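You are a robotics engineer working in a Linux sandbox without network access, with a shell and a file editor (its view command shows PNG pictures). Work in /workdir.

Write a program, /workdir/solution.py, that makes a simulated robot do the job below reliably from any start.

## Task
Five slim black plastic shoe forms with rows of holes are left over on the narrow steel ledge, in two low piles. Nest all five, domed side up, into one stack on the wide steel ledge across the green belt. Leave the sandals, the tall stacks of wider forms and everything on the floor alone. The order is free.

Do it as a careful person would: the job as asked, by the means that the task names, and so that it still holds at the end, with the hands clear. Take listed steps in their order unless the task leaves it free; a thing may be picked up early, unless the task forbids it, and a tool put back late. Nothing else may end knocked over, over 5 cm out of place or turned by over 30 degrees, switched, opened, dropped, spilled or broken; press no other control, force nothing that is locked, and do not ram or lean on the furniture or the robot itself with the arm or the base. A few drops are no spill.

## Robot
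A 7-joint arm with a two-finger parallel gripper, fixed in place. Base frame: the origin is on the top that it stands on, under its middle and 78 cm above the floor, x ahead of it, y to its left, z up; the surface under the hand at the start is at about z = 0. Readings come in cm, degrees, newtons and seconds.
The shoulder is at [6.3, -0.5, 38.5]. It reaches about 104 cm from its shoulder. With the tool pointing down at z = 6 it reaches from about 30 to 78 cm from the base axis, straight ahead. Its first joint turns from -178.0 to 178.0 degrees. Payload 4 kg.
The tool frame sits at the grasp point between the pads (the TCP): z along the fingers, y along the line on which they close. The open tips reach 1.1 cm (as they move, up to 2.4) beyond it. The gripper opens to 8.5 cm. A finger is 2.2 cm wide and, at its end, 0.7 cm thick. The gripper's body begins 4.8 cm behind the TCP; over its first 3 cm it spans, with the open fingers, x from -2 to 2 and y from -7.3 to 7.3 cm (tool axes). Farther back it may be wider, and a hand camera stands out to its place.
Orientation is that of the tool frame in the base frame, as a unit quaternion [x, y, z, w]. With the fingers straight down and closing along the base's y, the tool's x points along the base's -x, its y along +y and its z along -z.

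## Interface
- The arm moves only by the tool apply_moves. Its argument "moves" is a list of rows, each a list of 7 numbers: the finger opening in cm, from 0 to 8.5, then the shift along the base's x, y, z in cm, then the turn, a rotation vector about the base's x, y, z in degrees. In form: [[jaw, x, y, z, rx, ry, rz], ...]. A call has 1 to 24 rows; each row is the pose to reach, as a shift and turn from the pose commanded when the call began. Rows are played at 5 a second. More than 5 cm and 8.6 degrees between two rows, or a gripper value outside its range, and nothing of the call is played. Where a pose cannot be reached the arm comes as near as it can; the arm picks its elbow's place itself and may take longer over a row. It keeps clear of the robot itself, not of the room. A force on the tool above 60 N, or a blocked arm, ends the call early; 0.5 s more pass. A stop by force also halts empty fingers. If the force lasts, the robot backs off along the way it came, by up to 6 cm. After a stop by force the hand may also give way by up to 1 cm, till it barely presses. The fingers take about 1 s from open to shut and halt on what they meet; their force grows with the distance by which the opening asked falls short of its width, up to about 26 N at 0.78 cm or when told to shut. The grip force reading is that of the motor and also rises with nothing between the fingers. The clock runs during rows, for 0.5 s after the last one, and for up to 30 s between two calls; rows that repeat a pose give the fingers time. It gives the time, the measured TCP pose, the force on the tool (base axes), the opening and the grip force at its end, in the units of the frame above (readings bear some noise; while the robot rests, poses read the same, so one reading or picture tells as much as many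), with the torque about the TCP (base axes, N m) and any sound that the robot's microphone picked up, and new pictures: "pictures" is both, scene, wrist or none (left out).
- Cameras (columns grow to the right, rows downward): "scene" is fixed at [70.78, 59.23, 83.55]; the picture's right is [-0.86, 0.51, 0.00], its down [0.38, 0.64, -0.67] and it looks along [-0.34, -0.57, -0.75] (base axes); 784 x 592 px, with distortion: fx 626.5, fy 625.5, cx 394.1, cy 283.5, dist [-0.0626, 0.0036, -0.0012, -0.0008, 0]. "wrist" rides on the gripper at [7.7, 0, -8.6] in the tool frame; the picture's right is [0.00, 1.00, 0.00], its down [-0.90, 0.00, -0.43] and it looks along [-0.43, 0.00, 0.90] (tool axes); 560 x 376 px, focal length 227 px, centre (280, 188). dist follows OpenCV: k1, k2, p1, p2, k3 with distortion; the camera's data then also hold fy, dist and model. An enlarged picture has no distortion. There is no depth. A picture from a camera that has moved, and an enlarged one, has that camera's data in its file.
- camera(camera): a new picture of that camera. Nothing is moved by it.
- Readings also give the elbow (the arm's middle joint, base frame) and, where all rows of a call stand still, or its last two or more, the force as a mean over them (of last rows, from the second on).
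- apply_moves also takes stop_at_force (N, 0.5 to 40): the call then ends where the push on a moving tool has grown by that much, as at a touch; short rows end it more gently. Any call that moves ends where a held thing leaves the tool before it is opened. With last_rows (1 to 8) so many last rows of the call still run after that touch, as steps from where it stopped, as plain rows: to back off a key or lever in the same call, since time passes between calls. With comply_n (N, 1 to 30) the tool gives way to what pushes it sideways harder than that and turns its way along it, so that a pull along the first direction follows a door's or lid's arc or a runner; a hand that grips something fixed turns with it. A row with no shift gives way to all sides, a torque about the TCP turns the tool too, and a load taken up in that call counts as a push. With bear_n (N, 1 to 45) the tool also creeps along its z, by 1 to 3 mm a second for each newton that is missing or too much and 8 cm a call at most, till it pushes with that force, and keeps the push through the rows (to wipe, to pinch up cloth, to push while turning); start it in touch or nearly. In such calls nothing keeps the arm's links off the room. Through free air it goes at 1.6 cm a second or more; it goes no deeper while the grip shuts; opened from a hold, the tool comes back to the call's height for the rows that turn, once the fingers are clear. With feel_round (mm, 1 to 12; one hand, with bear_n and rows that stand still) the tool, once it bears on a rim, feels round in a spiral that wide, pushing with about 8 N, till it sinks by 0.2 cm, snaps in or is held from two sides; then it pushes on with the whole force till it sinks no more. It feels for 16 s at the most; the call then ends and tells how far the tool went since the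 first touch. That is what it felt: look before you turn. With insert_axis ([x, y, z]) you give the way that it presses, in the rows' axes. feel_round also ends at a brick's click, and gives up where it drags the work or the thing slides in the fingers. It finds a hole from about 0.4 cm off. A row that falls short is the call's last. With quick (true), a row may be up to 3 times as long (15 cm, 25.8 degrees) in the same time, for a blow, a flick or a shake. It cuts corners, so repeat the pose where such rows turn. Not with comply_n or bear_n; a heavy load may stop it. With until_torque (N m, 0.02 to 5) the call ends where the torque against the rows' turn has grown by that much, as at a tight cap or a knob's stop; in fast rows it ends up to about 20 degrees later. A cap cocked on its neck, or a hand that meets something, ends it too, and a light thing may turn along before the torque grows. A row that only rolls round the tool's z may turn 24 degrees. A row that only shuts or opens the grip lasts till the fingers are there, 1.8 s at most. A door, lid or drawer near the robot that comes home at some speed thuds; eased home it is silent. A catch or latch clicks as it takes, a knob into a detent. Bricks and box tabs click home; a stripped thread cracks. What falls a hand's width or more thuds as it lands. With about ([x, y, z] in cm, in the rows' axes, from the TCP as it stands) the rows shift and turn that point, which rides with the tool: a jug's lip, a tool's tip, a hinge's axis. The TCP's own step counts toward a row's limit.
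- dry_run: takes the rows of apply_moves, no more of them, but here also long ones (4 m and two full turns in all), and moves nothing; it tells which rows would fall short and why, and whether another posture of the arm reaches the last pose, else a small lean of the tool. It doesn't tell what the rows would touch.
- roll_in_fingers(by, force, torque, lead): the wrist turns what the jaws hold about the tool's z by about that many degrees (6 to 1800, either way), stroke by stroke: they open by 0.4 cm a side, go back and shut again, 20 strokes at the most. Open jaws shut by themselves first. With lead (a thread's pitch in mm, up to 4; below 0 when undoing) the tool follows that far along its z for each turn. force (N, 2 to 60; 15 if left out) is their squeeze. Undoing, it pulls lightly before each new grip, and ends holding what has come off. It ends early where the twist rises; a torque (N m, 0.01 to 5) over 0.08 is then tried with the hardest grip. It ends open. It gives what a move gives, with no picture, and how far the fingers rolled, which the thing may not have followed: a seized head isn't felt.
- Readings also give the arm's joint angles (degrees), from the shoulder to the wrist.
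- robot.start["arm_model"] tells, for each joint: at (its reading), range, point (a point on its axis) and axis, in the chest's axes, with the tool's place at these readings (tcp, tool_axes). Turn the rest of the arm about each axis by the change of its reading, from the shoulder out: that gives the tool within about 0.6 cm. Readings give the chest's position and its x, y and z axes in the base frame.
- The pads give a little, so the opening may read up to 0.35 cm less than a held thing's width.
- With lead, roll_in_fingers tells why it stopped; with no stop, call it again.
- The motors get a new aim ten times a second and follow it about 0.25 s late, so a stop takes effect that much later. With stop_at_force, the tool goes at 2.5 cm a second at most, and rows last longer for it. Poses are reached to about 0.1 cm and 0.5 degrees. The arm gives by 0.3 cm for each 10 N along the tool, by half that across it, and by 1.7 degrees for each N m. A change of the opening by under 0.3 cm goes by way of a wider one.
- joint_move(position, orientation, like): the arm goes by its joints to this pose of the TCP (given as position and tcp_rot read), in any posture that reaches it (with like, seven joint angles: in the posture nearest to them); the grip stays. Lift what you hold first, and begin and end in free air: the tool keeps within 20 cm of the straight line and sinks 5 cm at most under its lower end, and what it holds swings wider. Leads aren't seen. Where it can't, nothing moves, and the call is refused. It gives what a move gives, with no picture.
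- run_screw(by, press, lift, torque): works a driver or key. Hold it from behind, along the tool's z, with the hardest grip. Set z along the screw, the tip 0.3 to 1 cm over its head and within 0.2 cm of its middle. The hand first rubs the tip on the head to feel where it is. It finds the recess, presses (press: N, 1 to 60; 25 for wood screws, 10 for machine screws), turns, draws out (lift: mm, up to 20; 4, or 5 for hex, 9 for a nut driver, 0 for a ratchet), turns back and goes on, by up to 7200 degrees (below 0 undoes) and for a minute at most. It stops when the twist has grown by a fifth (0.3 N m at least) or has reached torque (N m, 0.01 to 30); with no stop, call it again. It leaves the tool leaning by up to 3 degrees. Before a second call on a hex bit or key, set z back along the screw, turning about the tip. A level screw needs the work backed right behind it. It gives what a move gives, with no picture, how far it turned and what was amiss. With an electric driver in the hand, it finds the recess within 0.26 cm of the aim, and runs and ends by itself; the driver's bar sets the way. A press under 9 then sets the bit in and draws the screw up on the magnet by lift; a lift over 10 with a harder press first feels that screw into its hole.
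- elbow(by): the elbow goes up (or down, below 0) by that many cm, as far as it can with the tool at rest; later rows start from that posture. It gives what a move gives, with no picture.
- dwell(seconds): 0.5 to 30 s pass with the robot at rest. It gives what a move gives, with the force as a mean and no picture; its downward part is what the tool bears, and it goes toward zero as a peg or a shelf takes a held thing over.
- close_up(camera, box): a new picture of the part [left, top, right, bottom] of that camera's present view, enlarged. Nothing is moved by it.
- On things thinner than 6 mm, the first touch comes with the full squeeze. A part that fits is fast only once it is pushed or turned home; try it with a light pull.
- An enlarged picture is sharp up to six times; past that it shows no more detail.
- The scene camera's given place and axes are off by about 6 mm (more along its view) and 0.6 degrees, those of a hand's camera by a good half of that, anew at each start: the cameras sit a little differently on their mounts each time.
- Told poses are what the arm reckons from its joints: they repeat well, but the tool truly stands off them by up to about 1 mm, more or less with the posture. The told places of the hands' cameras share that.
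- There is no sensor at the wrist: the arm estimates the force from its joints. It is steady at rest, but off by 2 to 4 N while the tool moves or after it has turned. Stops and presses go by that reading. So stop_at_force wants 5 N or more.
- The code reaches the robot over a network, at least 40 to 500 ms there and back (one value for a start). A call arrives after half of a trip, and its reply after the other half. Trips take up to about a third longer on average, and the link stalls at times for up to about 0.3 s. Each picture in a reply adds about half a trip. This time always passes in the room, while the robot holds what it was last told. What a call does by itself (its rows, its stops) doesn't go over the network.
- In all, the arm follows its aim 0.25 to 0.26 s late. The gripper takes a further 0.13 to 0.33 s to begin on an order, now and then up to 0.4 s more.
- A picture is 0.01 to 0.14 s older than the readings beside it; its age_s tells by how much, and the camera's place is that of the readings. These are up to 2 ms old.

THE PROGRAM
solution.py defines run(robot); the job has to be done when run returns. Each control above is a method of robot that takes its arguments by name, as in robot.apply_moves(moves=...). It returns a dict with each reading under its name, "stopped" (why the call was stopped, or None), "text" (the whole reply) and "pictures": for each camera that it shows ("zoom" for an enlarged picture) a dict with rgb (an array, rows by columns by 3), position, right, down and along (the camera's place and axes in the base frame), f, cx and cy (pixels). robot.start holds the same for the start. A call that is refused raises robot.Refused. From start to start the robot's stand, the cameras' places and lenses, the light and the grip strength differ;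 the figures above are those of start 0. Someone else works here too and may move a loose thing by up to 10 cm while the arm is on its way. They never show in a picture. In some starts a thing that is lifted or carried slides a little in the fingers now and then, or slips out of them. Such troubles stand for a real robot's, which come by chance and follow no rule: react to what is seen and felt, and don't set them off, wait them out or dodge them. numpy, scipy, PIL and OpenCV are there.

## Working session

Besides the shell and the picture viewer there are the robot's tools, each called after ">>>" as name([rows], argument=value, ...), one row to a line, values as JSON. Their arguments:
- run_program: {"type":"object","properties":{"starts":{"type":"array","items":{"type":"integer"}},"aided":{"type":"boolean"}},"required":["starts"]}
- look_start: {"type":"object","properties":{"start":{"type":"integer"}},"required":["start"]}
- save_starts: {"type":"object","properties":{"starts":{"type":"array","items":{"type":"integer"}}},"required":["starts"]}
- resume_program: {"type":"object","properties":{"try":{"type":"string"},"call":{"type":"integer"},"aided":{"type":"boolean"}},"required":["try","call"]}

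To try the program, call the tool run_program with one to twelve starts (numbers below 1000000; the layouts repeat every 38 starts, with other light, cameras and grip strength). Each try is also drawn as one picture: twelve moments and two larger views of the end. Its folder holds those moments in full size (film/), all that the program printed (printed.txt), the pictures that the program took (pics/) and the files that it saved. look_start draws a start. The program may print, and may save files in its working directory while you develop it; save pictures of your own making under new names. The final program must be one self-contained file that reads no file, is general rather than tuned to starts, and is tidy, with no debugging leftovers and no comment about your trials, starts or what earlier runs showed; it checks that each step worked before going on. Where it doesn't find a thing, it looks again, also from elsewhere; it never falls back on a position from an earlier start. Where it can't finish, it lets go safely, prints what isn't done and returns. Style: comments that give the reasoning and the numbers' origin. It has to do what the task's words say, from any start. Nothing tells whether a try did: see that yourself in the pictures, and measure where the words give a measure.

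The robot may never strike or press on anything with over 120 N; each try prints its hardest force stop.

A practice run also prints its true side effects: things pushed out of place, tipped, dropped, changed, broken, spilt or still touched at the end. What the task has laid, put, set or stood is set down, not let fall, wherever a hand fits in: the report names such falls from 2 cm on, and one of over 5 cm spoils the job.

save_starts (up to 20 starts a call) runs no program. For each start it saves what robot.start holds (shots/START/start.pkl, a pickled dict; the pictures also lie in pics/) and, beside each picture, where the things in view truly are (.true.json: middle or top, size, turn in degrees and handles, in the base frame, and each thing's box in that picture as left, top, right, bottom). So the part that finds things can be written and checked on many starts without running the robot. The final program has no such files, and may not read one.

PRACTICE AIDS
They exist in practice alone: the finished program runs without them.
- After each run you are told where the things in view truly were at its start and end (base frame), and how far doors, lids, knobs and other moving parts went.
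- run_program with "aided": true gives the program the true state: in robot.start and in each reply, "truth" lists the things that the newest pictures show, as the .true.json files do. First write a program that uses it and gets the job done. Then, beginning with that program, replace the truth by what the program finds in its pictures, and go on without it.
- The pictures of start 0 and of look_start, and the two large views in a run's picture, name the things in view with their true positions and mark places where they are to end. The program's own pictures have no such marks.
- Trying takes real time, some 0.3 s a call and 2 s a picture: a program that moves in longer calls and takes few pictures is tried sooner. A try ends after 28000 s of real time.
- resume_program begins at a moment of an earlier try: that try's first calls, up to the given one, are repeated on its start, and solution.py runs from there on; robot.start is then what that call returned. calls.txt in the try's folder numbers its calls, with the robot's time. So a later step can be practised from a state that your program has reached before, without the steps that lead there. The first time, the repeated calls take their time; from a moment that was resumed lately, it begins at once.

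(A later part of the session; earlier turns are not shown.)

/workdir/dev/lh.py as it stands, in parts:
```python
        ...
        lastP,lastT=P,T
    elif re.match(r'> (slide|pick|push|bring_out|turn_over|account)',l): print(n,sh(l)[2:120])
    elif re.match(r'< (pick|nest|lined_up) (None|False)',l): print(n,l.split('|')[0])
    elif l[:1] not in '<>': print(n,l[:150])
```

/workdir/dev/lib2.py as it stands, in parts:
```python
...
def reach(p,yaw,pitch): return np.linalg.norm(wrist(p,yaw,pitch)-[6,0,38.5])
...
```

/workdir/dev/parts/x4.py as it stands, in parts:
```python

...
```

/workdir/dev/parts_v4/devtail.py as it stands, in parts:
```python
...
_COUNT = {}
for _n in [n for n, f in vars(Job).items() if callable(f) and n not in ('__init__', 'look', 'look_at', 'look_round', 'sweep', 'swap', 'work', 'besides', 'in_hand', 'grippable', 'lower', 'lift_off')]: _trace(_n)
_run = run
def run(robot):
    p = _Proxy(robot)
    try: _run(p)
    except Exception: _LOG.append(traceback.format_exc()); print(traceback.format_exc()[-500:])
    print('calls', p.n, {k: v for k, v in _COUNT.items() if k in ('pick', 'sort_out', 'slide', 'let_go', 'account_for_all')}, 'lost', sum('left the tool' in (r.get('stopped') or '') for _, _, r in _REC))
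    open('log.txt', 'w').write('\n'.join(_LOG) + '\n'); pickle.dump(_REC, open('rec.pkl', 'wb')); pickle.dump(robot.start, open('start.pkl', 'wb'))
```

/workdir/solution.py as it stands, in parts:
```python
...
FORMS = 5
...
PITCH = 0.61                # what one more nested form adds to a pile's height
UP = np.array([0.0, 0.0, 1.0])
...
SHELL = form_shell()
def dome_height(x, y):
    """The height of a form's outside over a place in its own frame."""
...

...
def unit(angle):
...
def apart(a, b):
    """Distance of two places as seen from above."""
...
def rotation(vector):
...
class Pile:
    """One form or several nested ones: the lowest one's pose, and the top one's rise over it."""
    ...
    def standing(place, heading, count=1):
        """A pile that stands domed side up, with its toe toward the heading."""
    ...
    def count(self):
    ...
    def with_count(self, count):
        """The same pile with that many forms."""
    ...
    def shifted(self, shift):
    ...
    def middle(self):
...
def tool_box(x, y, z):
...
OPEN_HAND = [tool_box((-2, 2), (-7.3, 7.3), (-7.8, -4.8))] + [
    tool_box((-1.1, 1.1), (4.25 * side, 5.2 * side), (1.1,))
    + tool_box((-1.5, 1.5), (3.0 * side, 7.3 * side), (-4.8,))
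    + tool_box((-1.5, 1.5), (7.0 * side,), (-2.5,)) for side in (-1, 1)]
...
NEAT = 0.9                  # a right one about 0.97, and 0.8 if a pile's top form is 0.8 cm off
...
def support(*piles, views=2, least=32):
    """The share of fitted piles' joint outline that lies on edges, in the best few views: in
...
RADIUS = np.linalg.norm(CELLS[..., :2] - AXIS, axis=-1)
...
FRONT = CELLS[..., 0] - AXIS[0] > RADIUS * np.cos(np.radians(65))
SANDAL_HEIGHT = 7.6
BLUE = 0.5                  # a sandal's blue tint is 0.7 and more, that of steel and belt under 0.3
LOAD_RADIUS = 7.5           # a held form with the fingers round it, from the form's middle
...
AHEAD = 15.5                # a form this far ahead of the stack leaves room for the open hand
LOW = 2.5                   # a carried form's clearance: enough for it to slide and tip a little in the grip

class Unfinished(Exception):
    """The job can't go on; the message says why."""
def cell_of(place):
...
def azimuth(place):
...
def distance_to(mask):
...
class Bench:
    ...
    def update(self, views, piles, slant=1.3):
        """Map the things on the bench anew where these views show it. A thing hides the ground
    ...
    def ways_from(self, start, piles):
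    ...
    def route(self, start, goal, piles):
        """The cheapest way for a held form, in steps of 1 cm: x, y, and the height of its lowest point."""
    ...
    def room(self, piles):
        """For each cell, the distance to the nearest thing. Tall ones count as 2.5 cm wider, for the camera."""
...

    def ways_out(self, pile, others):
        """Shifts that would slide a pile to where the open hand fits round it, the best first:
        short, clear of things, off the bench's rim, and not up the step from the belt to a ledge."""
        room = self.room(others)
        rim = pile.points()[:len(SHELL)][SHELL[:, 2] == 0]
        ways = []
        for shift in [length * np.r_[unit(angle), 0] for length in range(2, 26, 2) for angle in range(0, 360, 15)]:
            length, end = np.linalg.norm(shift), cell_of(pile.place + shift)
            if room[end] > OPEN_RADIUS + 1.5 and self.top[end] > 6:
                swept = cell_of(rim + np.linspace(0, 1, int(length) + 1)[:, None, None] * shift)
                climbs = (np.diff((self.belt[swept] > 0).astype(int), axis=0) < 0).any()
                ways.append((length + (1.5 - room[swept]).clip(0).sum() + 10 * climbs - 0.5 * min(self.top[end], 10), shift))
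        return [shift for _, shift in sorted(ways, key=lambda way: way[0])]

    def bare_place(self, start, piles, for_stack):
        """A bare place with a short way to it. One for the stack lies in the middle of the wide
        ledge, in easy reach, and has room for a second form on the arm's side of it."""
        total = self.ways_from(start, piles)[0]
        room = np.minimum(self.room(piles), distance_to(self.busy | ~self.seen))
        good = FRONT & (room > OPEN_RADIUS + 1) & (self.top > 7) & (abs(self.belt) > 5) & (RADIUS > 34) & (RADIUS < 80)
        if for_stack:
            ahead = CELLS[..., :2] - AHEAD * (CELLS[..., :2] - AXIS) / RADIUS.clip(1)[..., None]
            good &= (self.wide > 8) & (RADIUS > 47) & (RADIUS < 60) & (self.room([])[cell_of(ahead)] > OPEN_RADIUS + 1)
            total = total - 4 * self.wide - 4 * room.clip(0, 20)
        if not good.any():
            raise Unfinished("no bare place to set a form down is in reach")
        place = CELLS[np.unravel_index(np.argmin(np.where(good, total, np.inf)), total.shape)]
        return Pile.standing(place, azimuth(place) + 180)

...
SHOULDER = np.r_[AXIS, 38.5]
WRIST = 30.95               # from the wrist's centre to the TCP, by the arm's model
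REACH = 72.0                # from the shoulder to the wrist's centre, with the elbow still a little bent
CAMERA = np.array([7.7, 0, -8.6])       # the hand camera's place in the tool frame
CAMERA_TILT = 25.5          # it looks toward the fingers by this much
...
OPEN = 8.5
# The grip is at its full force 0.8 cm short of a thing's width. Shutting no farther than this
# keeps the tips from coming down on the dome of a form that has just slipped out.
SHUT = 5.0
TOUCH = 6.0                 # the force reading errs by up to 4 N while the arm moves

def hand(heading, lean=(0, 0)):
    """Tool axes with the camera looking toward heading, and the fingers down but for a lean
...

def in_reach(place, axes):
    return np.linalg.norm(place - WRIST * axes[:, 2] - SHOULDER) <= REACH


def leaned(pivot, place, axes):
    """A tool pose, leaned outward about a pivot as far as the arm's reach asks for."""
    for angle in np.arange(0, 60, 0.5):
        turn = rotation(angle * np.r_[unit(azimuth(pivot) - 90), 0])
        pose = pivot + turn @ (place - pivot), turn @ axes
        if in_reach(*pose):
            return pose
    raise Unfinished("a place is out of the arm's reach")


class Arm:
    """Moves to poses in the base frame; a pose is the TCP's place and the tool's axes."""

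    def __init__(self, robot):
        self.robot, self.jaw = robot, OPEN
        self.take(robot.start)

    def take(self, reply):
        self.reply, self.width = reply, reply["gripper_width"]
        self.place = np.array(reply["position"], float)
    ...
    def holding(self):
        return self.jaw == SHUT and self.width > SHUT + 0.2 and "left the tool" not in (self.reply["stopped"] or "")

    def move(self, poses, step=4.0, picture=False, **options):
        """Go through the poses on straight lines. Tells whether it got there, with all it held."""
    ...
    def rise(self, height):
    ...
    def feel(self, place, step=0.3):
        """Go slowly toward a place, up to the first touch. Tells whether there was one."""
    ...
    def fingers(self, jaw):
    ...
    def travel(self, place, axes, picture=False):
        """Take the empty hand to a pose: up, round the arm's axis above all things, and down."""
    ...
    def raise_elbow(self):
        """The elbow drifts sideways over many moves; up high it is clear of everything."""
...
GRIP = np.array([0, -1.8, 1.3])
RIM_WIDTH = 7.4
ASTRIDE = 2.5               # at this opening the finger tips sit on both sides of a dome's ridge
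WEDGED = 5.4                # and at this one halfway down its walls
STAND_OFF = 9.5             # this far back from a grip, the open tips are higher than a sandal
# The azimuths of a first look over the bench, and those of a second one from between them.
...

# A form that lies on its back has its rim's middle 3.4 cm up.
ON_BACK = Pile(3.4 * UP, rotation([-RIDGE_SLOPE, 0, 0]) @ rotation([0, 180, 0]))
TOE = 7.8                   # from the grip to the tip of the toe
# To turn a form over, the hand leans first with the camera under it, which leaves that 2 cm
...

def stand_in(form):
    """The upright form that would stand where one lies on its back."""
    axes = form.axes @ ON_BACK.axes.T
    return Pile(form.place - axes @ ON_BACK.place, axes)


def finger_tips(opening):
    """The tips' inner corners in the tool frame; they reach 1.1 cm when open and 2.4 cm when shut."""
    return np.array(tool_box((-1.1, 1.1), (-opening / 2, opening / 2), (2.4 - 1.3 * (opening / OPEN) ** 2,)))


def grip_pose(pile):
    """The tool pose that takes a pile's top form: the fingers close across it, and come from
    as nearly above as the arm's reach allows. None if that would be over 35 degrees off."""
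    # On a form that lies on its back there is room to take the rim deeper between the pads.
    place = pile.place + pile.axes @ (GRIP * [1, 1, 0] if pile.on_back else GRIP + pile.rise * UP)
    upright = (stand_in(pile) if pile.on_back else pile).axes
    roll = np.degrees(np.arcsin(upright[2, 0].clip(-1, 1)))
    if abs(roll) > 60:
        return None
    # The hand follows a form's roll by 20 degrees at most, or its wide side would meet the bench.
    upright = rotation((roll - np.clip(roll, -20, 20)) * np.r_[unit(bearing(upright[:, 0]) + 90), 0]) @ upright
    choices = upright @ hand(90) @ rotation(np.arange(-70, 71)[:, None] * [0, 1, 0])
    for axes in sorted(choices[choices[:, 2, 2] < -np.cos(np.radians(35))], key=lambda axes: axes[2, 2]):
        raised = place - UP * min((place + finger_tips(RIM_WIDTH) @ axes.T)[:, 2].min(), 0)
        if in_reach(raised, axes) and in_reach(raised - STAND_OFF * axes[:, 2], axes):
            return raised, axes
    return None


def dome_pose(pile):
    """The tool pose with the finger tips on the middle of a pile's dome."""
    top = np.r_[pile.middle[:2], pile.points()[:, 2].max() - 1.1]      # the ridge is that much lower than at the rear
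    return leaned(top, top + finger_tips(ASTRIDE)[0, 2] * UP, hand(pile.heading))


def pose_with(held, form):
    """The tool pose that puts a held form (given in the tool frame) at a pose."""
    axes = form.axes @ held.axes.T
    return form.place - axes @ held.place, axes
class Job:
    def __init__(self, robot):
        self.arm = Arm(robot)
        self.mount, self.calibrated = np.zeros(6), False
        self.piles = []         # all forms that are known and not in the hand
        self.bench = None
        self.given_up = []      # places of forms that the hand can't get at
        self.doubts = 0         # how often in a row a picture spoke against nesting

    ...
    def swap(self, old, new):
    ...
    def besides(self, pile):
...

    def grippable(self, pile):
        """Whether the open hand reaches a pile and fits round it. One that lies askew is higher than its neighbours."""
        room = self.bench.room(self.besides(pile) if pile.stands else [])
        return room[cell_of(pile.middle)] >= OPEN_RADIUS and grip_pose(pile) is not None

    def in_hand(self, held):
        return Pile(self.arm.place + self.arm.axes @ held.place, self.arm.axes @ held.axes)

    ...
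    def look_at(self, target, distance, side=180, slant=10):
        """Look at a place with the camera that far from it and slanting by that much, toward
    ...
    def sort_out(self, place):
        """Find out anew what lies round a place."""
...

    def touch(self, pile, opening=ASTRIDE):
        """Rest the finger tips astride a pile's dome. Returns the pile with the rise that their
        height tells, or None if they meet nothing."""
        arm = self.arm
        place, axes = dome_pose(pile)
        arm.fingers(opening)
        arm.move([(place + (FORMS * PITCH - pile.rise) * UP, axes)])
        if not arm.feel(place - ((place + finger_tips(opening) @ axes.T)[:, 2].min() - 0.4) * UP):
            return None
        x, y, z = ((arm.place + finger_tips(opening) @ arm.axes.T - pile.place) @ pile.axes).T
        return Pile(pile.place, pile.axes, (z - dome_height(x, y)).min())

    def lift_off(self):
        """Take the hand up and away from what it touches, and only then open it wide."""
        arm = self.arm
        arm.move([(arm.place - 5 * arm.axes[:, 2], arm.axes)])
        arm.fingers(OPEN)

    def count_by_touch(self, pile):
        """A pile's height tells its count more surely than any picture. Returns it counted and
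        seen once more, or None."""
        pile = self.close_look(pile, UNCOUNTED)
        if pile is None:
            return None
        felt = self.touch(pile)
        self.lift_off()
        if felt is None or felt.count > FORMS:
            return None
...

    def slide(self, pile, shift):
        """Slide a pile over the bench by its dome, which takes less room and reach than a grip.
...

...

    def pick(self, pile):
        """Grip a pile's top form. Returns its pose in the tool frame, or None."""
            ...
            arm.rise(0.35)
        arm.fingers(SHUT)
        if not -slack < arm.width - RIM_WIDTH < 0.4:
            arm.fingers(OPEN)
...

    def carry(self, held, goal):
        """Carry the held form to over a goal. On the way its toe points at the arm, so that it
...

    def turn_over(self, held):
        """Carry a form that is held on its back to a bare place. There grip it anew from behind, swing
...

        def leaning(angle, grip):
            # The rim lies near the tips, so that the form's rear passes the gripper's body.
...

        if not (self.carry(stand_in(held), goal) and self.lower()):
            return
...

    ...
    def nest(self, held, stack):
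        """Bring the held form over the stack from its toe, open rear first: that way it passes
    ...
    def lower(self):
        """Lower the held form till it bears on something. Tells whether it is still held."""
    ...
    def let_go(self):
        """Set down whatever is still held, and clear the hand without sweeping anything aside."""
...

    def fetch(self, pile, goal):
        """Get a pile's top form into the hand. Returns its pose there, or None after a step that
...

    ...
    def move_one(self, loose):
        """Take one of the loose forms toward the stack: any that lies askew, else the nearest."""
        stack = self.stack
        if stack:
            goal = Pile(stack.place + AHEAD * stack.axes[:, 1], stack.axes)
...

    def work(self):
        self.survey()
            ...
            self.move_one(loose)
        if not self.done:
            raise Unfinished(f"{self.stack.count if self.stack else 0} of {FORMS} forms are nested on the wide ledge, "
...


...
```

```bash
cd /workdir/dev; cp -r parts parts_v5; cat > /tmp/ed.py <<'E'
import re
def sub(path, old, new):
    s = open(path).read(); assert s.count(old) == 1, (path, s.count(old), old[:60]); open(path, 'w').write(s.replace(old, new))
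def between(path, a, b, new):
    s = open(path).read(); i = s.index(a); j = s.index(b, i); open(path, 'w').write(s[:i] + new + s[j:])
E
cat > /tmp/e1.py <<'E'
exec(open('/tmp/ed.py').read())
p3, p4, p5 = (f'/workdir/dev/parts/p{k}.py' for k in (3, 4, 5))
between(p3, '    def ways_out(', '    def bare_place(', '''    def way_out(self, start, others):
        """The direction in which a push brings a form to the most room: off the bench's rim,
        into easy reach, and not up the step from the belt to a ledge."""
        ways = np.array([np.r_[unit(angle), 0] for angle in range(0, 360, 15)])
        here, ends = cell_of(start), cell_of(start + PUSH * ways)
        climbs = (self.belt[here] > -4) & (self.belt[ends] < min(self.belt[here], 5))
        merit = self.room(others)[ends].clip(0, 12) + 2 * self.top[ends].clip(max=7) - 3 * climbs
        return ways[np.argmax(merit - (abs(RADIUS[ends] - 52) - 18).clip(0))]

''')
sub(p3, '''LOW = 2.5 ''', '''PUSH = 6.0                  # half a form's length: enough to get it off another one
LOW = 2.5 ''')
sub(p3, 'SANDAL_HEIGHT = 7.6\n', 'SANDAL_HEIGHT, TALL_HEIGHT = 7.6, 16.0\n')

sub(p4, '''CAMERA = np''', '''OVERHEAD = SHOULDER + 42 * UP       # the elbow's place with the upper arm upright
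FOREARM = 31.4
CAMERA = np''')
between(p4, '# The grip is at its full force', 'TOUCH =', '''# The grip is at its full force 0.8 cm short of a thing's width. Shutting no farther than this
# keeps the tips from coming down on the dome of a form that has just slipped out.
SQUEEZE = 2.4
''')
between(p4, 'def in_reach(', 'class Arm', '''def in_reach(place, axes):
    """Too near is out of reach as well: where the upper arm passes upright, the first joint spins to its stop."""
    wrist = place - WRIST * axes[:, 2]
    return np.linalg.norm(wrist - SHOULDER) <= REACH and np.linalg.norm(wrist - OVERHEAD) > FOREARM + 6


def leaned(pivot, place, axes):
    """A tool pose, leaned outward or inward about a pivot as far as the arm's reach asks for."""
    for angle in sorted(np.arange(-30, 60, 0.5), key=abs):
        turn = rotation(angle * np.r_[unit(azimuth(pivot) - 90), 0])
        pose = pivot + turn @ (place - pivot), turn @ axes
        if in_reach(*pose):
            return pose
    raise Unfinished("a place is out of the arm's reach")


def clearance(mask, height, place, axes):
    """How far the open hand and its camera keep, at a pose, from mapped things of that height."""
    points = place + np.concatenate(OPEN_HAND + [CAMERA + tool_box((2.5,), (-2.5, 2.5), (1,))]) @ axes.T
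    return distance_to(mask)[cell_of(points[points[:, 2] < height])].min(initial=np.inf)


''')
sub(p4, 'return self.jaw == SHUT and self.width > SHUT + 0.2 and', 'return self.width > self.jaw + 0.2 and')

between(p5, 'WEDGED = ', 'STAND_OFF', '''PINCH = 2.3                 # this far under the ridge, a finger still fits between two forms that touch
''')
between(p5, '\n\n# A form that lies on its back has', 'TOE = ', '''PATIENCE = 6                # tries at one place: two each of gripping, pinching and pushing
BACK_HEIGHT = 3.75          # of the rim at the grip, when a form lies on its back
''')
between(p5, 'def stand_in(', 'def finger_tips', '')
between(p5, 'def grip_pose(', 'def dome_pose', '''def grip_pose(pile):
    """The tool pose that takes a pile's top form by its rim: the fingers close across it, and come
    from as nearly above as the arm's reach allows. None if that would be over 35 degrees off, or
    if the form leans by over 20 degrees, where the hand's wide side would meet the bench."""
    if pile.axes[2, 2] < np.cos(np.radians(20)):
        return None
    place = pile.place + pile.axes @ (GRIP + pile.rise * UP)
    choices = pile.axes @ hand(90) @ rotation(np.arange(-55, 56)[:, None] * [0, 1, 0])
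    for axes in sorted(choices[choices[:, 2, 2] < -np.cos(np.radians(35))], key=lambda axes: axes[2, 2]):
        raised = place - UP * min((place + finger_tips(RIM_WIDTH) @ axes.T)[:, 2].min(), 0)
        if in_reach(raised, axes) and in_reach(raised - STAND_OFF * axes[:, 2], axes):
            return raised, axes
    return None


def pinch_pose(pile):
    """The tool pose that pinches whatever side of a pile's top form is up, and the form's width there."""
    x = np.linspace(-RIM_WIDTH / 2, RIM_WIDTH / 2, 75)
    section = np.c_[x, np.full_like(x, GRIP[1]), dome_height(x, GRIP[1]) + pile.rise] @ pile.axes.T + pile.place
    axes = leaned(section.mean(axis=0), section.mean(axis=0), hand(pile.heading))[1]
    points = section @ axes
    depth = points[:, 2].min() + PINCH
    left, *_, right = sorted(points[points[:, 2] < depth], key=lambda point: point[1])
    width = right[1] - left[1]
    return axes @ np.r_[(left + right)[:2] / 2, depth - finger_tips(width)[0, 2]], axes, width


''')
sub(p5, '''        self.given_up = []      # places of forms that the hand can't get at
''', '''        self.tries = []         # where the hand has tried in vain since it last nested a form
''')
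between(p5, '    def grippable(', '    def in_hand', '''    def tries_at(self, pile):
        return sum(apart(pile.middle, place) < 4 for place in self.tries)

    def grippable(self, pile):
        """Whether the open hand reaches a pile's rim and fits round it."""
        pose = grip_pose(pile)
        if pose is None:
            return False
        for other in self.besides(pile):
            # The room that the open fingers sweep on their way down, with 0.3 cm to spare.
            x, y, z = ((other.points() - pose[0]) @ pose[1]).T
            if ((abs(x) < 2) & (z < 1.4) & (abs(y) > 4) & (abs(y) < np.interp(z, [-2.5, 1.1], [7.5, 5.5]))).any():
                return False
        return min(clearance(self.bench.sandals, SANDAL_HEIGHT, *pose), clearance(self.bench.tall, TALL_HEIGHT, *pose)) > 1

    def pinchable(self, pile):
        """A pinch stays above sandals and other forms, but both fingers have to be about level."""
        place, axes, _ = pinch_pose(pile)
        return (abs(axes[2, 1]) < np.sin(np.radians(15)) and axes[2, 2] < -np.cos(np.radians(35))
                and clearance(self.bench.tall, TALL_HEIGHT, place, axes) > 1)

''')
between(p5, '    def touch(', '    def lift_off', '''    def touch(self, pile):
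        """Rest the finger tips astride a pile's dome. Returns the pile with the rise that their
        height tells, or None if they meet nothing."""
        arm = self.arm
        place, axes = dome_pose(pile)
        arm.fingers(ASTRIDE)
        arm.move([(place + (FORMS * PITCH - pile.rise) * UP, axes)])
        if not arm.feel(place - ((place + finger_tips(ASTRIDE) @ axes.T)[:, 2].min() - 0.4) * UP):
            return None
        x, y, z = ((arm.place + finger_tips(ASTRIDE) @ arm.axes.T - pile.place) @ pile.axes).T
        return Pile(pile.place, pile.axes, (z - dome_height(x, y)).min())

''')
sub(p5, '''        if pile is None:
            return None
        felt = self.touch(pile)
''', '''        # Far out the hand leans so much that it would shove the pile toward the bench's rim.
        if pile is None or self.arm.axes[2, 2] > -np.cos(np.radians(25)):
            return pile
        felt = self.touch(pile)
''')
between(p5, '    def slide(', '    def pick(', '''    def push(self, pile):
        """Push a pile toward free room with shut fingers, which takes the least room and reach."""
        arm, points = self.arm, pile.points()
        way = self.bench.way_out(pile.middle, self.besides(pile))
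        height = points[:, 2].max() - PINCH
        behind = ((pile.middle - points[points[:, 2] > height]) @ way).max() + 1.2      # half a finger's width more
        start, end = (np.r_[pile.middle[:2], height] + run * way for run in (-behind, PUSH + 1.2 - behind))
        for side in (180, 135, 225, 90, 270):
            first, last = (leaned(tip, tip + finger_tips(0)[0, 2] * UP, hand(azimuth(start) + side)) for tip in (start, end))
            if min(clearance(self.bench.tall, TALL_HEIGHT, *pose) for pose in (first, last)) > 1:
                break
        else:
            raise Unfinished("a form lies too near a tall stack")
        arm.travel(first[0] + STAND_OFF * UP, first[1])
        arm.fingers(0)
        if arm.feel(first[0], step=0.5):
            arm.rise(0.3)       # the arm gives by 0.3 cm for each 10 N
        arm.move([(last[0] + arm.place - first[0], last[1])], step=0.7, stop_at_force=15)
        arm.rise(4)
        self.lift_off()
        self.sort_out(pile.middle + PUSH / 2 * way)

    def taken_from(self, pile, form):
        """Note that a pile's top form is in the fingers, which centre it. Returns its pose in the tool frame."""
        self.swap(pile, pile.with_count(pile.count - 1) if pile.count > 1 else None)
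        return Pile((form.place - self.arm.place) @ self.arm.axes * [1, 0, 1], self.arm.axes.T @ form.axes)

    def pinch(self, pile):
        """Pinch a pile's top form. It may turn in the fingers, so this returns the pose of an
        upright form that hangs as low, or None."""
        arm = self.arm
        place, axes, width = pinch_pose(pile)
        arm.travel(place - STAND_OFF * axes[:, 2], axes)
        arm.fingers(min(width + 1.3, OPEN))
        if arm.feel(place, step=0.5):
            if np.linalg.norm(arm.place - place) > PINCH - 0.8:
                return None
            arm.rise(0.35)
        arm.fingers(max(width - SQUEEZE, 0))
        if not arm.holding:
            return None
        lowest = pile.points()[len(SHELL):, 2].min()
        return self.taken_from(pile, Pile.standing(pile.middle, pile.heading).shifted(lowest * UP))

''')
between(p5, '        arm.fingers(SHUT)\n        if not -slack', '    def carry', '''        arm.fingers(RIM_WIDTH - SQUEEZE)
        if not -slack < arm.width - RIM_WIDTH < 0.4:
            return None
        return self.taken_from(pile, pile.shifted(pile.rise * pile.axes[:, 2]))

''')
between(p5, '    def turn_over(', '        def leaning', '''    def turn_over(self, goal):
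        """Turn a form that the hand has just set down on its back. Grip it anew from behind, swing it
        over its toe, and lay it down on its rim: with the toe on the bench it pivots between the pads."""
        arm, ahead = self.arm, goal.axes[:, 1]

''')
between(p5, '        if not (self.carry(stand_in', '        arm.fingers(OPEN)\n        if not arm.move([leaning', '''        grip = np.r_[arm.place[:2], BACK_HEIGHT]
''')
sub(p5, 'arm.fingers(SHUT)', 'arm.fingers(RIM_WIDTH - SQUEEZE)')
between(p5, '    def fetch(', '    def work(', '''    def set_aside(self, pile):
        """Take a form that can't be gripped by its rim to a bare place, and there turn it over if need be."""
        held = self.pinch(pile)
        if held:
            on_back = pile.on_back and self.rim_held
            choose = self.bench.turning_place if on_back else self.bench.bare_place
            goal = choose(self.arm.place, self.piles)
            if self.carry(held, goal) and self.lower() and on_back:
                self.turn_over(goal)
        self.let_go()
        self.sort_out(self.arm.place)

    def deliver(self, held, goal, stack):
        """Set the held form down on the stack or, without one, at the goal, and see what came of it."""
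        arm = self.arm
        if self.carry(held, goal) and (self.nest(held, stack) if stack else self.lower()):
            arm.fingers(OPEN)
            self.lift_off()
            grown = self.swap(stack, stack.with_count(stack.count + 1) if stack else goal)
            seen = self.count_by_touch(grown)
            if seen and support(seen) > NEAT and seen.count == grown.count and self.calibrated:
                self.tries = []
                return
        else:
            self.let_go()
        self.sort_out(arm.place)

    def move_one(self, pile, goal, stack):
        """Take a pile's top form to the goal or, failing that, bring it to where the next try can."""
        # Things may have been moved: see the place where the way crosses the belt, and the pile's.
        way = self.bench.route(pile.place, goal.place, self.besides(pile))
        crossing = way[np.argmax(self.bench.belt[cell_of(way)])]
        views = [self.look_at(place, 45, slant=0) for place in (crossing, pile.place)]
        self.arm.raise_elbow()
        before, tries = pile, self.tries_at(pile)
        self.tries.append(pile.middle)
        if pile.stands and tries < 2:
            pile = self.count_by_touch(pile)
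            if pile is None:
                return self.sort_out(before.place)
        self.bench.update(views, self.piles + [before], slant=0.6)
        if tries >= 2 or not self.grippable(pile):
            return self.set_aside(pile) if tries % 2 == 0 and self.pinchable(pile) else self.push(pile)
        held = self.pick(pile)
        if held is None:
            self.let_go()
            return self.sort_out(pile.place)
        self.tries.pop()
        if self.bench.room(self.piles)[cell_of(goal.place)] < LOAD_RADIUS:      # something lies in front of the stack
            goal, stack = self.bench.bare_place(self.arm.place, self.piles + [goal]), None
        self.deliver(held, goal, stack)

    def next_move(self, loose):
        """Which loose pile to take from, where to carry the form, and the stack that it goes on from there."""
        stack = self.stack
        if stack:
            goal = Pile(stack.place + AHEAD * stack.axes[:, 1], stack.axes)
        else:
            goal = self.bench.bare_place(loose[0].place, [pile for pile in self.piles if pile.count > 1], for_stack=True)
        total = self.bench.ways_from(goal.place, self.piles)[0]
        # What lies askew may cover a pile, so it comes first; what is hemmed in may get free by itself.
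        return min(loose, key=lambda pile: (self.tries_at(pile) // 4, pile.stands, not self.grippable(pile),
                                            total[cell_of(pile.place)])), goal, stack

''')
between(p5, '            stack = self.stack\n            loose', '        if not self.done:', '''            loose = [pile for pile in self.besides(self.stack) if self.tries_at(pile) < PATIENCE]
            if self.done or not loose:
                break
            pile, goal, stack = self.next_move(loose)
            try:
                self.move_one(pile, goal, stack)
            except Unfinished as reason:
                print("A try was broken off:", reason)
                self.tries.append(pile.middle)
                self.let_go()
''')
sub(p3, 'def bare_place(self, start, piles, for_stack):', 'def bare_place(self, start, piles, for_stack=False):')
E
python3 /tmp/e1.py; sed -i "s/'grippable', 'lower'/'grippable', 'pinchable', 'tries_at', 'taken_from', 'next_move', 'lower'/; s/('pick', 'sort_out', 'slide', 'let_go'/('pick', 'sort_out', 'pinch', 'push', 'turn_over'/" parts/devtail.py; sed -i 's/(slide|pick|push/(pinch|pick|push/; s/< (pick|nest/< (pinch|pick|nest/' lh.py; ./build.sh dev x4.py; grep -n "SHUT\|WEDGED\|given_up\|stand_in\|fetch" ../solution.py; cd ..; python3 -c "
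import solution as s, numpy as np
for p in [s.Pile.standing([60,0],180), s.Pile.standing([80,0],90,2), s.Pile([60,0,2.05], s.rotation([0,34,0])), s.Pile([60,0,3.4], s.rotation([-11,0,0])@s.rotation([0,180,0])), s.Pile([60,0,3.7], s.rotation([0,90,0]))]:
    a,b,w=s.pinch_pose(p); print(a.round(2), b[:,2].round(2), round(w,2), p.points()[:,2].min().round(2))
"
```

```text
1347 /workdir/solution.py
[61.8  -0.    3.39] [ 0.  0. -1.] 5.8 0.0
[79.78 -1.8   4.  ] [ 0.07 -0.   -1.  ] 5.81 0.0
[60.15 -1.8   5.18] [ 0.  0. -1.] 6.44 -0.01
[60.   -1.77  2.86] [ 0.  0. -1.] 7.4 -0.14
[61.8  -1.8   7.27] [ 0.  0. -1.] 3.6 0.01
```

>>> run_program(starts=[43,44,47,48,49,50], aided=true)

```text
start 43: the program ran to its end; ended at 979 s after 397 calls; force stops 0; side effects: none; picture: runs/023_start43/film.png
truly, at the start (base frame, cm): slim shoe form middle [77.6, 1.8, 3.6], turned 33.0 degrees; slim shoe form middle [77.6, 1.9, 2.9], turned 33.0 degrees; slim shoe form middle [77.6, 1.9, 2.3], turned 33.0 degrees; slim shoe form middle [63.6, -14.9, 3.0], turned 92.0 degrees; slim shoe form middle [63.6, -14.9, 2.3], turned 92.0 degrees; wide shoe form middle [50.6, -25.2, 14.0], turned 46.0 degrees; wide shoe form middle [50.7, -25.3, 13.4], turned 46.0 degrees; wide shoe form middle [50.7, -25.4, 12.8], turned 46.0 degrees; wide shoe form middle [50.8, -25.4, 12.2], turned 46.0 degrees; wide shoe form middle [50.8, -25.5, 11.6], turned 46.0 degrees; wide shoe form middle [50.9, -25.5, 11.0], turned 46.0 degrees; wide shoe form middle [51.0, -25.6, 10.5], turned 46.0 degrees; wide shoe form middle [51.0, -25.7, 9.9], turned 46.0 degrees; wide shoe form middle [44.3, -32.9, 13.4], turned 45.0 degrees; wide shoe form middle [51.1, -25.7, 9.3], turned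 46.0 degrees; wide shoe form middle [44.4, -33.0, 12.8], turned 45.0 degrees
truly, at the end (base frame, cm): slim shoe form middle [43.7, 47.0, 2.3], turned 141.0 degrees; slim shoe form middle [43.7, 47.0, 2.9], turned 141.0 degrees; slim shoe form middle [43.7, 47.0, 3.5], turned 141.0 degrees; slim shoe form middle [43.7, 47.0, 4.1], turned 141.0 degrees; slim shoe form middle [43.7, 47.0, 4.7], turned 141.0 degrees; sandal strap middle [68.2, 25.9, 5.7], turned to -0.0 degrees (shut 0.0, open 125.0); sandal strap middle [58.3, 17.7, 5.7], turned to -0.0 degrees (shut 0.0, open 125.0); sandal middle [68.9, 24.1, 3.5], turned 28.0 degrees; sandal middle [59.8, 16.4, 3.5], turned 43.0 degrees
truly, parts that move: sandal strap turns from 0 (shut) to 125 (open) degrees: -0 at the start, -0 to -0 on the way, -0 at the end; sandal strap turns from 0 (shut) to 125 (open) degrees: -0 at the start, -0 to -0 on the way, -0 at the end; sandal strap turns from 0 (shut) to 125 (open) degrees: -0 at the start, -0 to -0 on the way, -0 at the end; sandal strap turns from 0 (shut) to 125 (open) degrees: -0 at the start, -0 to -0 on the way, -0 at the end; sandal strap turns from 0 (shut) to 125 (open) degrees: -0 at the start, -0 to -0 on the way, -0 at the end; sandal strap turns from 0 (shut) to 125 (open) degrees: -0 at the start, -0 to -0 on the way, -0 at the end; sandal strap turns from 0 (shut) to 125 (open) degrees: -0 at the start, -0 to -0 on the way, -0 at the end; sandal strap turns from 0 (shut) to 125 (open) degrees: -0 at the start, -0 to -0 on the way, -0 at the end
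Done: five forms are nested on the wide ledge.
calls 397 {'sort_out': 14, 'pick': 12, 'pinch': 5, 'turn_over': 2} lost 4

start 44: the program ran to its end; ended at 662 s after 269 calls; force stops 0; side effects: none; picture: runs/023_start44/film.png
truly, at the start (base frame, cm): slim shoe form middle [74.1, -1.7, 3.6], turned 33.0 degrees; slim shoe form middle [74.1, -1.7, 2.9], turned 33.0 degrees; slim shoe form middle [74.0, -1.7, 2.3], turned 33.0 degrees; slim shoe form middle [60.1, -18.5, 3.0], turned 92.0 degrees; slim shoe form middle [60.0, -18.5, 2.3], turned 92.0 degrees; wide shoe form middle [47.1, -28.8, 14.0], turned 46.0 degrees; wide shoe form middle [47.1, -28.8, 13.4], turned 46.0 degrees; wide shoe form middle [47.2, -28.9, 12.8], turned 46.0 degrees; wide shoe form middle [47.2, -28.9, 12.2], turned 46.0 degrees; wide shoe form middle [47.3, -29.0, 11.6], turned 46.0 degrees; wide shoe form middle [47.4, -29.1, 11.0], turned 46.0 degrees; wide shoe form middle [47.4, -29.1, 10.5], turned 46.0 degrees; wide shoe form middle [47.5, -29.2, 9.9], turned 46.0 degrees; wide shoe form middle [47.6, -29.3, 9.3], turned 46.0 degrees; wide shoe form middle [47.7, -29.3, 8.7], turned 46.0 degrees; wide shoe form middle [47.7, -29.4, 8.1], turned 46.0 degrees
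truly, at the end (base frame, cm): slim shoe form middle [43.6, 46.6, 4.7], turned 140.0 degrees; slim shoe form middle [43.6, 46.7, 2.3], turned 140.0 degrees; slim shoe form middle [43.6, 46.6, 2.9], turned 140.0 degrees; slim shoe form middle [43.6, 46.6, 3.5], turned 140.0 degrees; slim shoe form middle [43.6, 46.6, 4.1], turned 140.0 degrees; sandal strap middle [64.6, 22.4, 5.7], turned to -0.0 degrees (shut 0.0, open 125.0); sandal strap middle [54.7, 14.1, 5.7], turned to -0.0 degrees (shut 0.0, open 125.0); sandal middle [65.3, 20.5, 3.5], turned 28.0 degrees; sandal middle [56.3, 12.9, 3.5], turned 43.0 degrees; sandal strap middle [84.4, 44.1, 5.7], turned to -0.0 degrees (shut 0.0, open 125.0)
truly, parts that move: sandal strap turns from 0 (shut) to 125 (open) degrees: -0 at the start, -0 to -0 on the way, -0 at the end; sandal strap turns from 0 (shut) to 125 (open) degrees: -0 at the start, -0 to -0 on the way, -0 at the end; sandal strap turns from 0 (shut) to 125 (open) degrees: -0 at the start, -0 to -0 on the way, -0 at the end; sandal strap turns from 0 (shut) to 125 (open) degrees: -0 at the start, -0 to -0 on the way, -0 at the end; sandal strap turns from 0 (shut) to 125 (open) degrees: -0 at the start, -0 to -0 on the way, -0 at the end; sandal strap turns from 0 (shut) to 125 (open) degrees: -0 at the start, -0 to -0 on the way, -0 at the end; sandal strap turns from 0 (shut) to 125 (open) degrees: -0 at the start, -0 to -0 on the way, -0 at the end
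Done: five forms are nested on the wide ledge.
calls 269 {'sort_out': 7, 'pick': 9, 'push': 1} lost 0

start 47: the program ran to its end; ended at 948 s after 364 calls; force stops 0; side effects: none; picture: runs/023_start47/film.png
truly, at the start (base frame, cm): slim shoe form middle [74.1, -1.7, 3.6], turned 33.0 degrees; slim shoe form middle [74.1, -1.7, 2.9], turned 33.0 degrees; slim shoe form middle [74.0, -1.6, 2.3], turned 33.0 degrees; slim shoe form middle [60.1, -18.5, 3.0], turned 92.0 degrees; slim shoe form middle [60.0, -18.5, 2.3], turned 92.0 degrees; wide shoe form middle [40.8, -36.4, 13.4], turned 45.0 degrees; wide shoe form middle [40.9, -36.5, 12.8], turned 45.0 degrees; wide shoe form middle [40.9, -36.5, 12.2], turned 45.0 degrees; wide shoe form middle [41.0, -36.6, 11.6], turned 45.0 degrees; wide shoe form middle [41.0, -36.6, 11.1], turned 45.0 degrees; wide shoe form middle [41.1, -36.7, 10.5], turned 45.0 degrees; wide shoe form middle [47.1, -28.8, 14.0], turned 46.0 degrees; wide shoe form middle [41.2, -36.8, 9.9], turned 45.0 degrees; wide shoe form middle [47.1, -28.8, 13.4], turned 46.0 degrees; wide shoe form middle [41.2, -36.8, 9.3], turned 45.0 degrees; wide shoe form middle [47.2, -28.9, 12.8], turned 46.0 degrees
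truly, at the end (base frame, cm): slim shoe form middle [43.8, 48.6, 2.3], turned 140.0 degrees; slim shoe form middle [43.8, 48.6, 2.9], turned 140.0 degrees; slim shoe form middle [43.8, 48.5, 3.5], turned 140.0 degrees; slim shoe form middle [43.7, 48.5, 4.1], turned 140.0 degrees; slim shoe form middle [43.8, 48.5, 4.7], turned 140.0 degrees; sandal strap middle [64.6, 22.4, 5.7], turned to -0.0 degrees (shut 0.0, open 125.0); sandal strap middle [54.7, 14.1, 5.7], turned to -0.0 degrees (shut 0.0, open 125.0); sandal middle [65.3, 20.5, 3.5], turned 28.0 degrees; sandal middle [56.3, 12.9, 3.5], turned 43.0 degrees
truly, parts that move: sandal strap turns from 0 (shut) to 125 (open) degrees: -0 at the start, -0 to -0 on the way, -0 at the end; sandal strap turns from 0 (shut) to 125 (open) degrees: -0 at the start, -0 to -0 on the way, -0 at the end; sandal strap turns from 0 (shut) to 125 (open) degrees: -0 at the start, -0 to -0 on the way, -0 at the end; sandal strap turns from 0 (shut) to 125 (open) degrees: -0 at the start, -0 to -0 on the way, -0 at the end; sandal strap turns from 0 (shut) to 125 (open) degrees: -0 at the start, -0 to -0 on the way, -0 at the end; sandal strap turns from 0 (shut) to 125 (open) degrees: -0 at the start, -0 to -0 on the way, -0 at the end; sandal strap turns from 0 (shut) to 125 (open) degrees: -0 at the start, -0 to -0 on the way, -0 at the end
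Done: five forms are nested on the wide ledge.
calls 364 {'sort_out': 12, 'pick': 14, 'pinch': 1, 'turn_over': 1} lost 5

start 48: the program ran to its end; ended at 705 s after 268 calls; force stops 0; side effects: none; picture: runs/023_start48/film.png
truly, at the start (base frame, cm): slim shoe form middle [42.6, 40.6, 3.6], turned -147.0 degrees; wide steel ledge top [111.4, 30.1, 0.0], turned -135.0 degrees; slim shoe form middle [42.6, 40.6, 2.9], turned -147.0 degrees; slim shoe form middle [42.6, 40.5, 2.3], turned -147.0 degrees; slim shoe form middle [56.6, 57.4, 3.0], turned -88.0 degrees; slim shoe form middle [56.6, 57.4, 2.3], turned -88.0 degrees; sandal strap middle [52.1, 16.5, 5.7], turned to -0.0 degrees (shut 0.0, open 125.0); sandal strap middle [32.3, -5.2, 5.7], turned to -0.0 degrees (shut 0.0, open 125.0); sandal middle [51.3, 18.4, 3.5], turned -152.0 degrees; sandal middle [30.6, -4.2, 3.5], turned -131.0 degrees; sandal strap middle [61.9, 24.8, 5.7], turned to -0.0 degrees (shut 0.0, open 125.0); sandal strap middle [23.2, -13.7, 5.7], turned to -0.0 degrees (shut 0.0, open 125.0); sandal middle [60.4, 26.0, 3.5], turned -137.0 degrees
truly, at the end (base frame, cm): slim shoe form middle [62.2, -23.4, 2.3], turned 68.0 degrees; wide steel ledge top [111.4, 30.1, 0.0], turned -135.0 degrees; slim shoe form middle [62.1, -23.4, 2.9], turned 68.0 degrees; slim shoe form middle [62.1, -23.4, 3.5], turned 68.0 degrees; slim shoe form middle [62.1, -23.3, 4.1], turned 68.0 degrees; slim shoe form middle [62.1, -23.4, 4.7], turned 68.0 degrees; emergency stop middle [44.8, -44.9, 10.0], slid to 0.0 (shut 0.0, open 0.8); direction switch middle [37.8, -41.8, 8.5], turned to 0.0 degrees (shut 0.0, open 90.0); sandal strap middle [32.3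, -5.2, 5.7], turned to -0.0 degrees (shut 0.0, open 125.0); sandal middle [30.6, -4.2, 3.5], turned -131.0 degrees; speed dial middle [31.4, -48.1, 8.5], turned to 50.0 degrees (shut 0.0, open 100.0); sandal strap middle [23.2, -13.7, 5.7], turned to -0.0 degrees (shut 0.0, open 125.0); sandal strap middle [52.1, 16.5, 5.7], turned to -0.0 degrees (shut 0.0, open 125.0); sandal middle [22.0, -12.1, 3.5], turned -138.0 degrees
truly, parts that move: sandal strap turns from 0 (shut) to 125 (open) degrees: -0 at the start, -0 to -0 on the way, -0 at the end; sandal strap turns from 0 (shut) to 125 (open) degrees: -0 at the start, -0 to -0 on the way, -0 at the end; sandal strap turns from 0 (shut) to 125 (open) degrees: -0 at the start, -0 to -0 on the way, -0 at the end; sandal strap turns from 0 (shut) to 125 (open) degrees: -0 at the start, -0 to -0 on the way, -0 at the end; emergency stop slides from 0 (shut) to 8 (open) mm: 0 at the start, 0 to 0 on the way, 0 at the end; direction switch turns from 0 (shut) to 90 (open) degrees: 0 at the start, 0 to 0 on the way, 0 at the end; speed dial turns from 0 (shut) to 100 (open) degrees: 50 at the start, 50 to 50 on the way, 50 at the end; stop button slides from 0 (shut) to 5 (open) mm: -0 at the start, -0 to -0 on the way, -0 at the end
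Done: five forms are nested on the wide ledge.
calls 268 {'sort_out': 7, 'pick': 8, 'pinch': 2, 'turn_over': 1} lost 0

start 49: the program ran to its end; ended at 801 s after 281 calls; force stops 0; side effects: none; picture: runs/023_start49/film.png
truly, at the start (base frame, cm): slim shoe form middle [77.6, 1.8, 3.6], turned 33.0 degrees; wide steel ledge top [8.8, 12.4, 0.0], turned 45.0 degrees; slim shoe form middle [77.6, 1.9, 2.9], turned 33.0 degrees; slim shoe form middle [77.6, 1.9, 2.3], turned 33.0 degrees; slim shoe form middle [63.6, -14.9, 3.0], turned 92.0 degrees; slim shoe form middle [63.6, -14.9, 2.3], turned 92.0 degrees; sandal strap middle [58.3, 17.7, 5.7], turned to -0.0 degrees (shut 0.0, open 125.0); sandal middle [59.8, 16.4, 3.5], turned 43.0 degrees; sandal strap middle [45.5, 2.1, 5.7], turned to -0.0 degrees (shut 0.0, open 125.0); sandal strap middle [68.2, 25.9, 5.7], turned to -0.0 degrees (shut 0.0, open 125.0); sandal middle [47.1, 0.9, 3.5], turned 43.0 degrees; sandal middle [68.9, 24.1, 3.5], turned 28.0 degrees; sandal strap middle [38.9, -6.1, 5.7], turned to -0.0 degrees (shut 0.0, open 125.0)
truly, at the end (base frame, cm): slim shoe form middle [43.9, 46.2, 2.3], turned 142.0 degrees; wide steel ledge top [8.8, 12.4, 0.0], turned 45.0 degrees; slim shoe form middle [43.9, 46.2, 2.9], turned 142.0 degrees; slim shoe form middle [43.9, 46.2, 3.5], turned 142.0 degrees; slim shoe form middle [43.9, 46.2, 4.1], turned 142.0 degrees; slim shoe form middle [43.9, 46.2, 4.7], turned 142.0 degrees; sandal strap middle [68.2, 25.9, 5.7], turned to -0.0 degrees (shut 0.0, open 125.0); sandal strap middle [58.3, 17.7, 5.7], turned to -0.0 degrees (shut 0.0, open 125.0); sandal middle [68.9, 24.1, 3.5], turned 28.0 degrees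; sandal middle [59.8, 16.4, 3.5], turned 43.0 degrees
truly, parts that move: sandal strap turns from 0 (shut) to 125 (open) degrees: -0 at the start, -0 to -0 on the way, -0 at the end; sandal strap turns from 0 (shut) to 125 (open) degrees: -0 at the start, -0 to -0 on the way, -0 at the end; sandal strap turns from 0 (shut) to 125 (open) degrees: -0 at the start, -0 to -0 on the way, -0 at the end; sandal strap turns from 0 (shut) to 125 (open) degrees: -0 at the start, -0 to -0 on the way, -0 at the end; sandal strap turns from 0 (shut) to 125 (open) degrees: -0 at the start, -0 to -0 on the way, -0 at the end; sandal strap turns from 0 (shut) to 125 (open) degrees: -0 at the start, -0 to -0 on the way, -0 at the end; sandal strap turns from 0 (shut) to 125 (open) degrees: -0 at the start, -0 to -0 on the way, -0 at the end; sandal strap turns from 0 (shut) to 125 (open) degrees: -0 at the start, -0 to -0 on the way, -0 at the end
Done: five forms are nested on the wide ledge.
calls 281 {'sort_out': 8, 'pick': 9, 'push': 1, 'pinch': 1, 'turn_over': 1} lost 0

start 50: the program ran to its end; ended at 748 s after 290 calls; force stops 0; side effects: none; picture: runs/023_start50/film.png
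truly, at the start (base frame, cm): slim shoe form middle [74.1, -1.7, 3.6], turned 33.0 degrees; wide steel ledge top [5.3, 8.8, 0.0], turned 45.0 degrees; slim shoe form middle [74.1, -1.7, 2.9], turned 33.0 degrees; slim shoe form middle [74.0, -1.7, 2.3], turned 33.0 degrees; slim shoe form middle [60.1, -18.5, 3.0], turned 92.0 degrees; slim shoe form middle [60.0, -18.5, 2.3], turned 92.0 degrees; wide shoe form middle [40.8, -36.4, 13.4], turned 45.0 degrees; wide shoe form middle [40.8, -36.5, 12.8], turned 45.0 degrees; wide shoe form middle [40.9, -36.5, 12.2], turned 45.0 degrees; wide shoe form middle [41.0, -36.6, 11.6], turned 45.0 degrees; wide shoe form middle [41.0, -36.6, 11.1], turned 45.0 degrees; wide shoe form middle [41.1, -36.7, 10.5], turned 45.0 degrees; wide shoe form middle [41.2, -36.8, 9.9], turned 45.0 degrees; wide shoe form middle [47.1, -28.8, 14.0], turned 46.0 degrees; wide shoe form middle [41.2, -36.8, 9.3], turned 45.0 degrees; wide shoe form middle [47.1, -28.8, 13.4], turned 46.0 degrees
truly, at the end (base frame, cm): slim shoe form middle [44.0, 46.9, 4.8], turned 141.0 degrees; wide steel ledge top [5.3, 8.8, 0.0], turned 45.0 degrees; slim shoe form middle [43.9, 46.8, 2.3], turned 141.0 degrees; slim shoe form middle [43.9, 46.8, 2.9], turned 141.0 degrees; slim shoe form middle [43.9, 46.8, 3.5], turned 141.0 degrees; slim shoe form middle [43.9, 46.8, 4.1], turned 141.0 degrees; sandal strap middle [64.6, 22.4, 5.7], turned to -0.0 degrees (shut 0.0, open 125.0); sandal strap middle [54.7, 14.1, 5.7], turned to -0.0 degrees (shut 0.0, open 125.0); sandal middle [65.3, 20.5, 3.5], turned 28.0 degrees; sandal middle [56.3, 12.9, 3.5], turned 43.0 degrees; sandal strap middle [84.4, 44.1, 5.7], turned to -0.0 degrees (shut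 0.0, open 125.0)
truly, parts that move: sandal strap turns from 0 (shut) to 125 (open) degrees: -0 at the start, -0 to -0 on the way, -0 at the end; sandal strap turns from 0 (shut) to 125 (open) degrees: -0 at the start, -0 to -0 on the way, -0 at the end; sandal strap turns from 0 (shut) to 125 (open) degrees: -0 at the start, -0 to -0 on the way, -0 at the end; sandal strap turns from 0 (shut) to 125 (open) degrees: -0 at the start, -0 to -0 on the way, -0 at the end; sandal strap turns from 0 (shut) to 125 (open) degrees: -0 at the start, -0 to -0 on the way, -0 at the end; sandal strap turns from 0 (shut) to 125 (open) degrees: -0 at the start, -0 to -0 on the way, -0 at the end; sandal strap turns from 0 (shut) to 125 (open) degrees: -0 at the start, -0 to -0 on the way, -0 at the end
Done: five forms are nested on the wide ledge.
calls 290 {'sort_out': 8, 'pick': 9, 'push': 1, 'pinch': 1} lost 0
```

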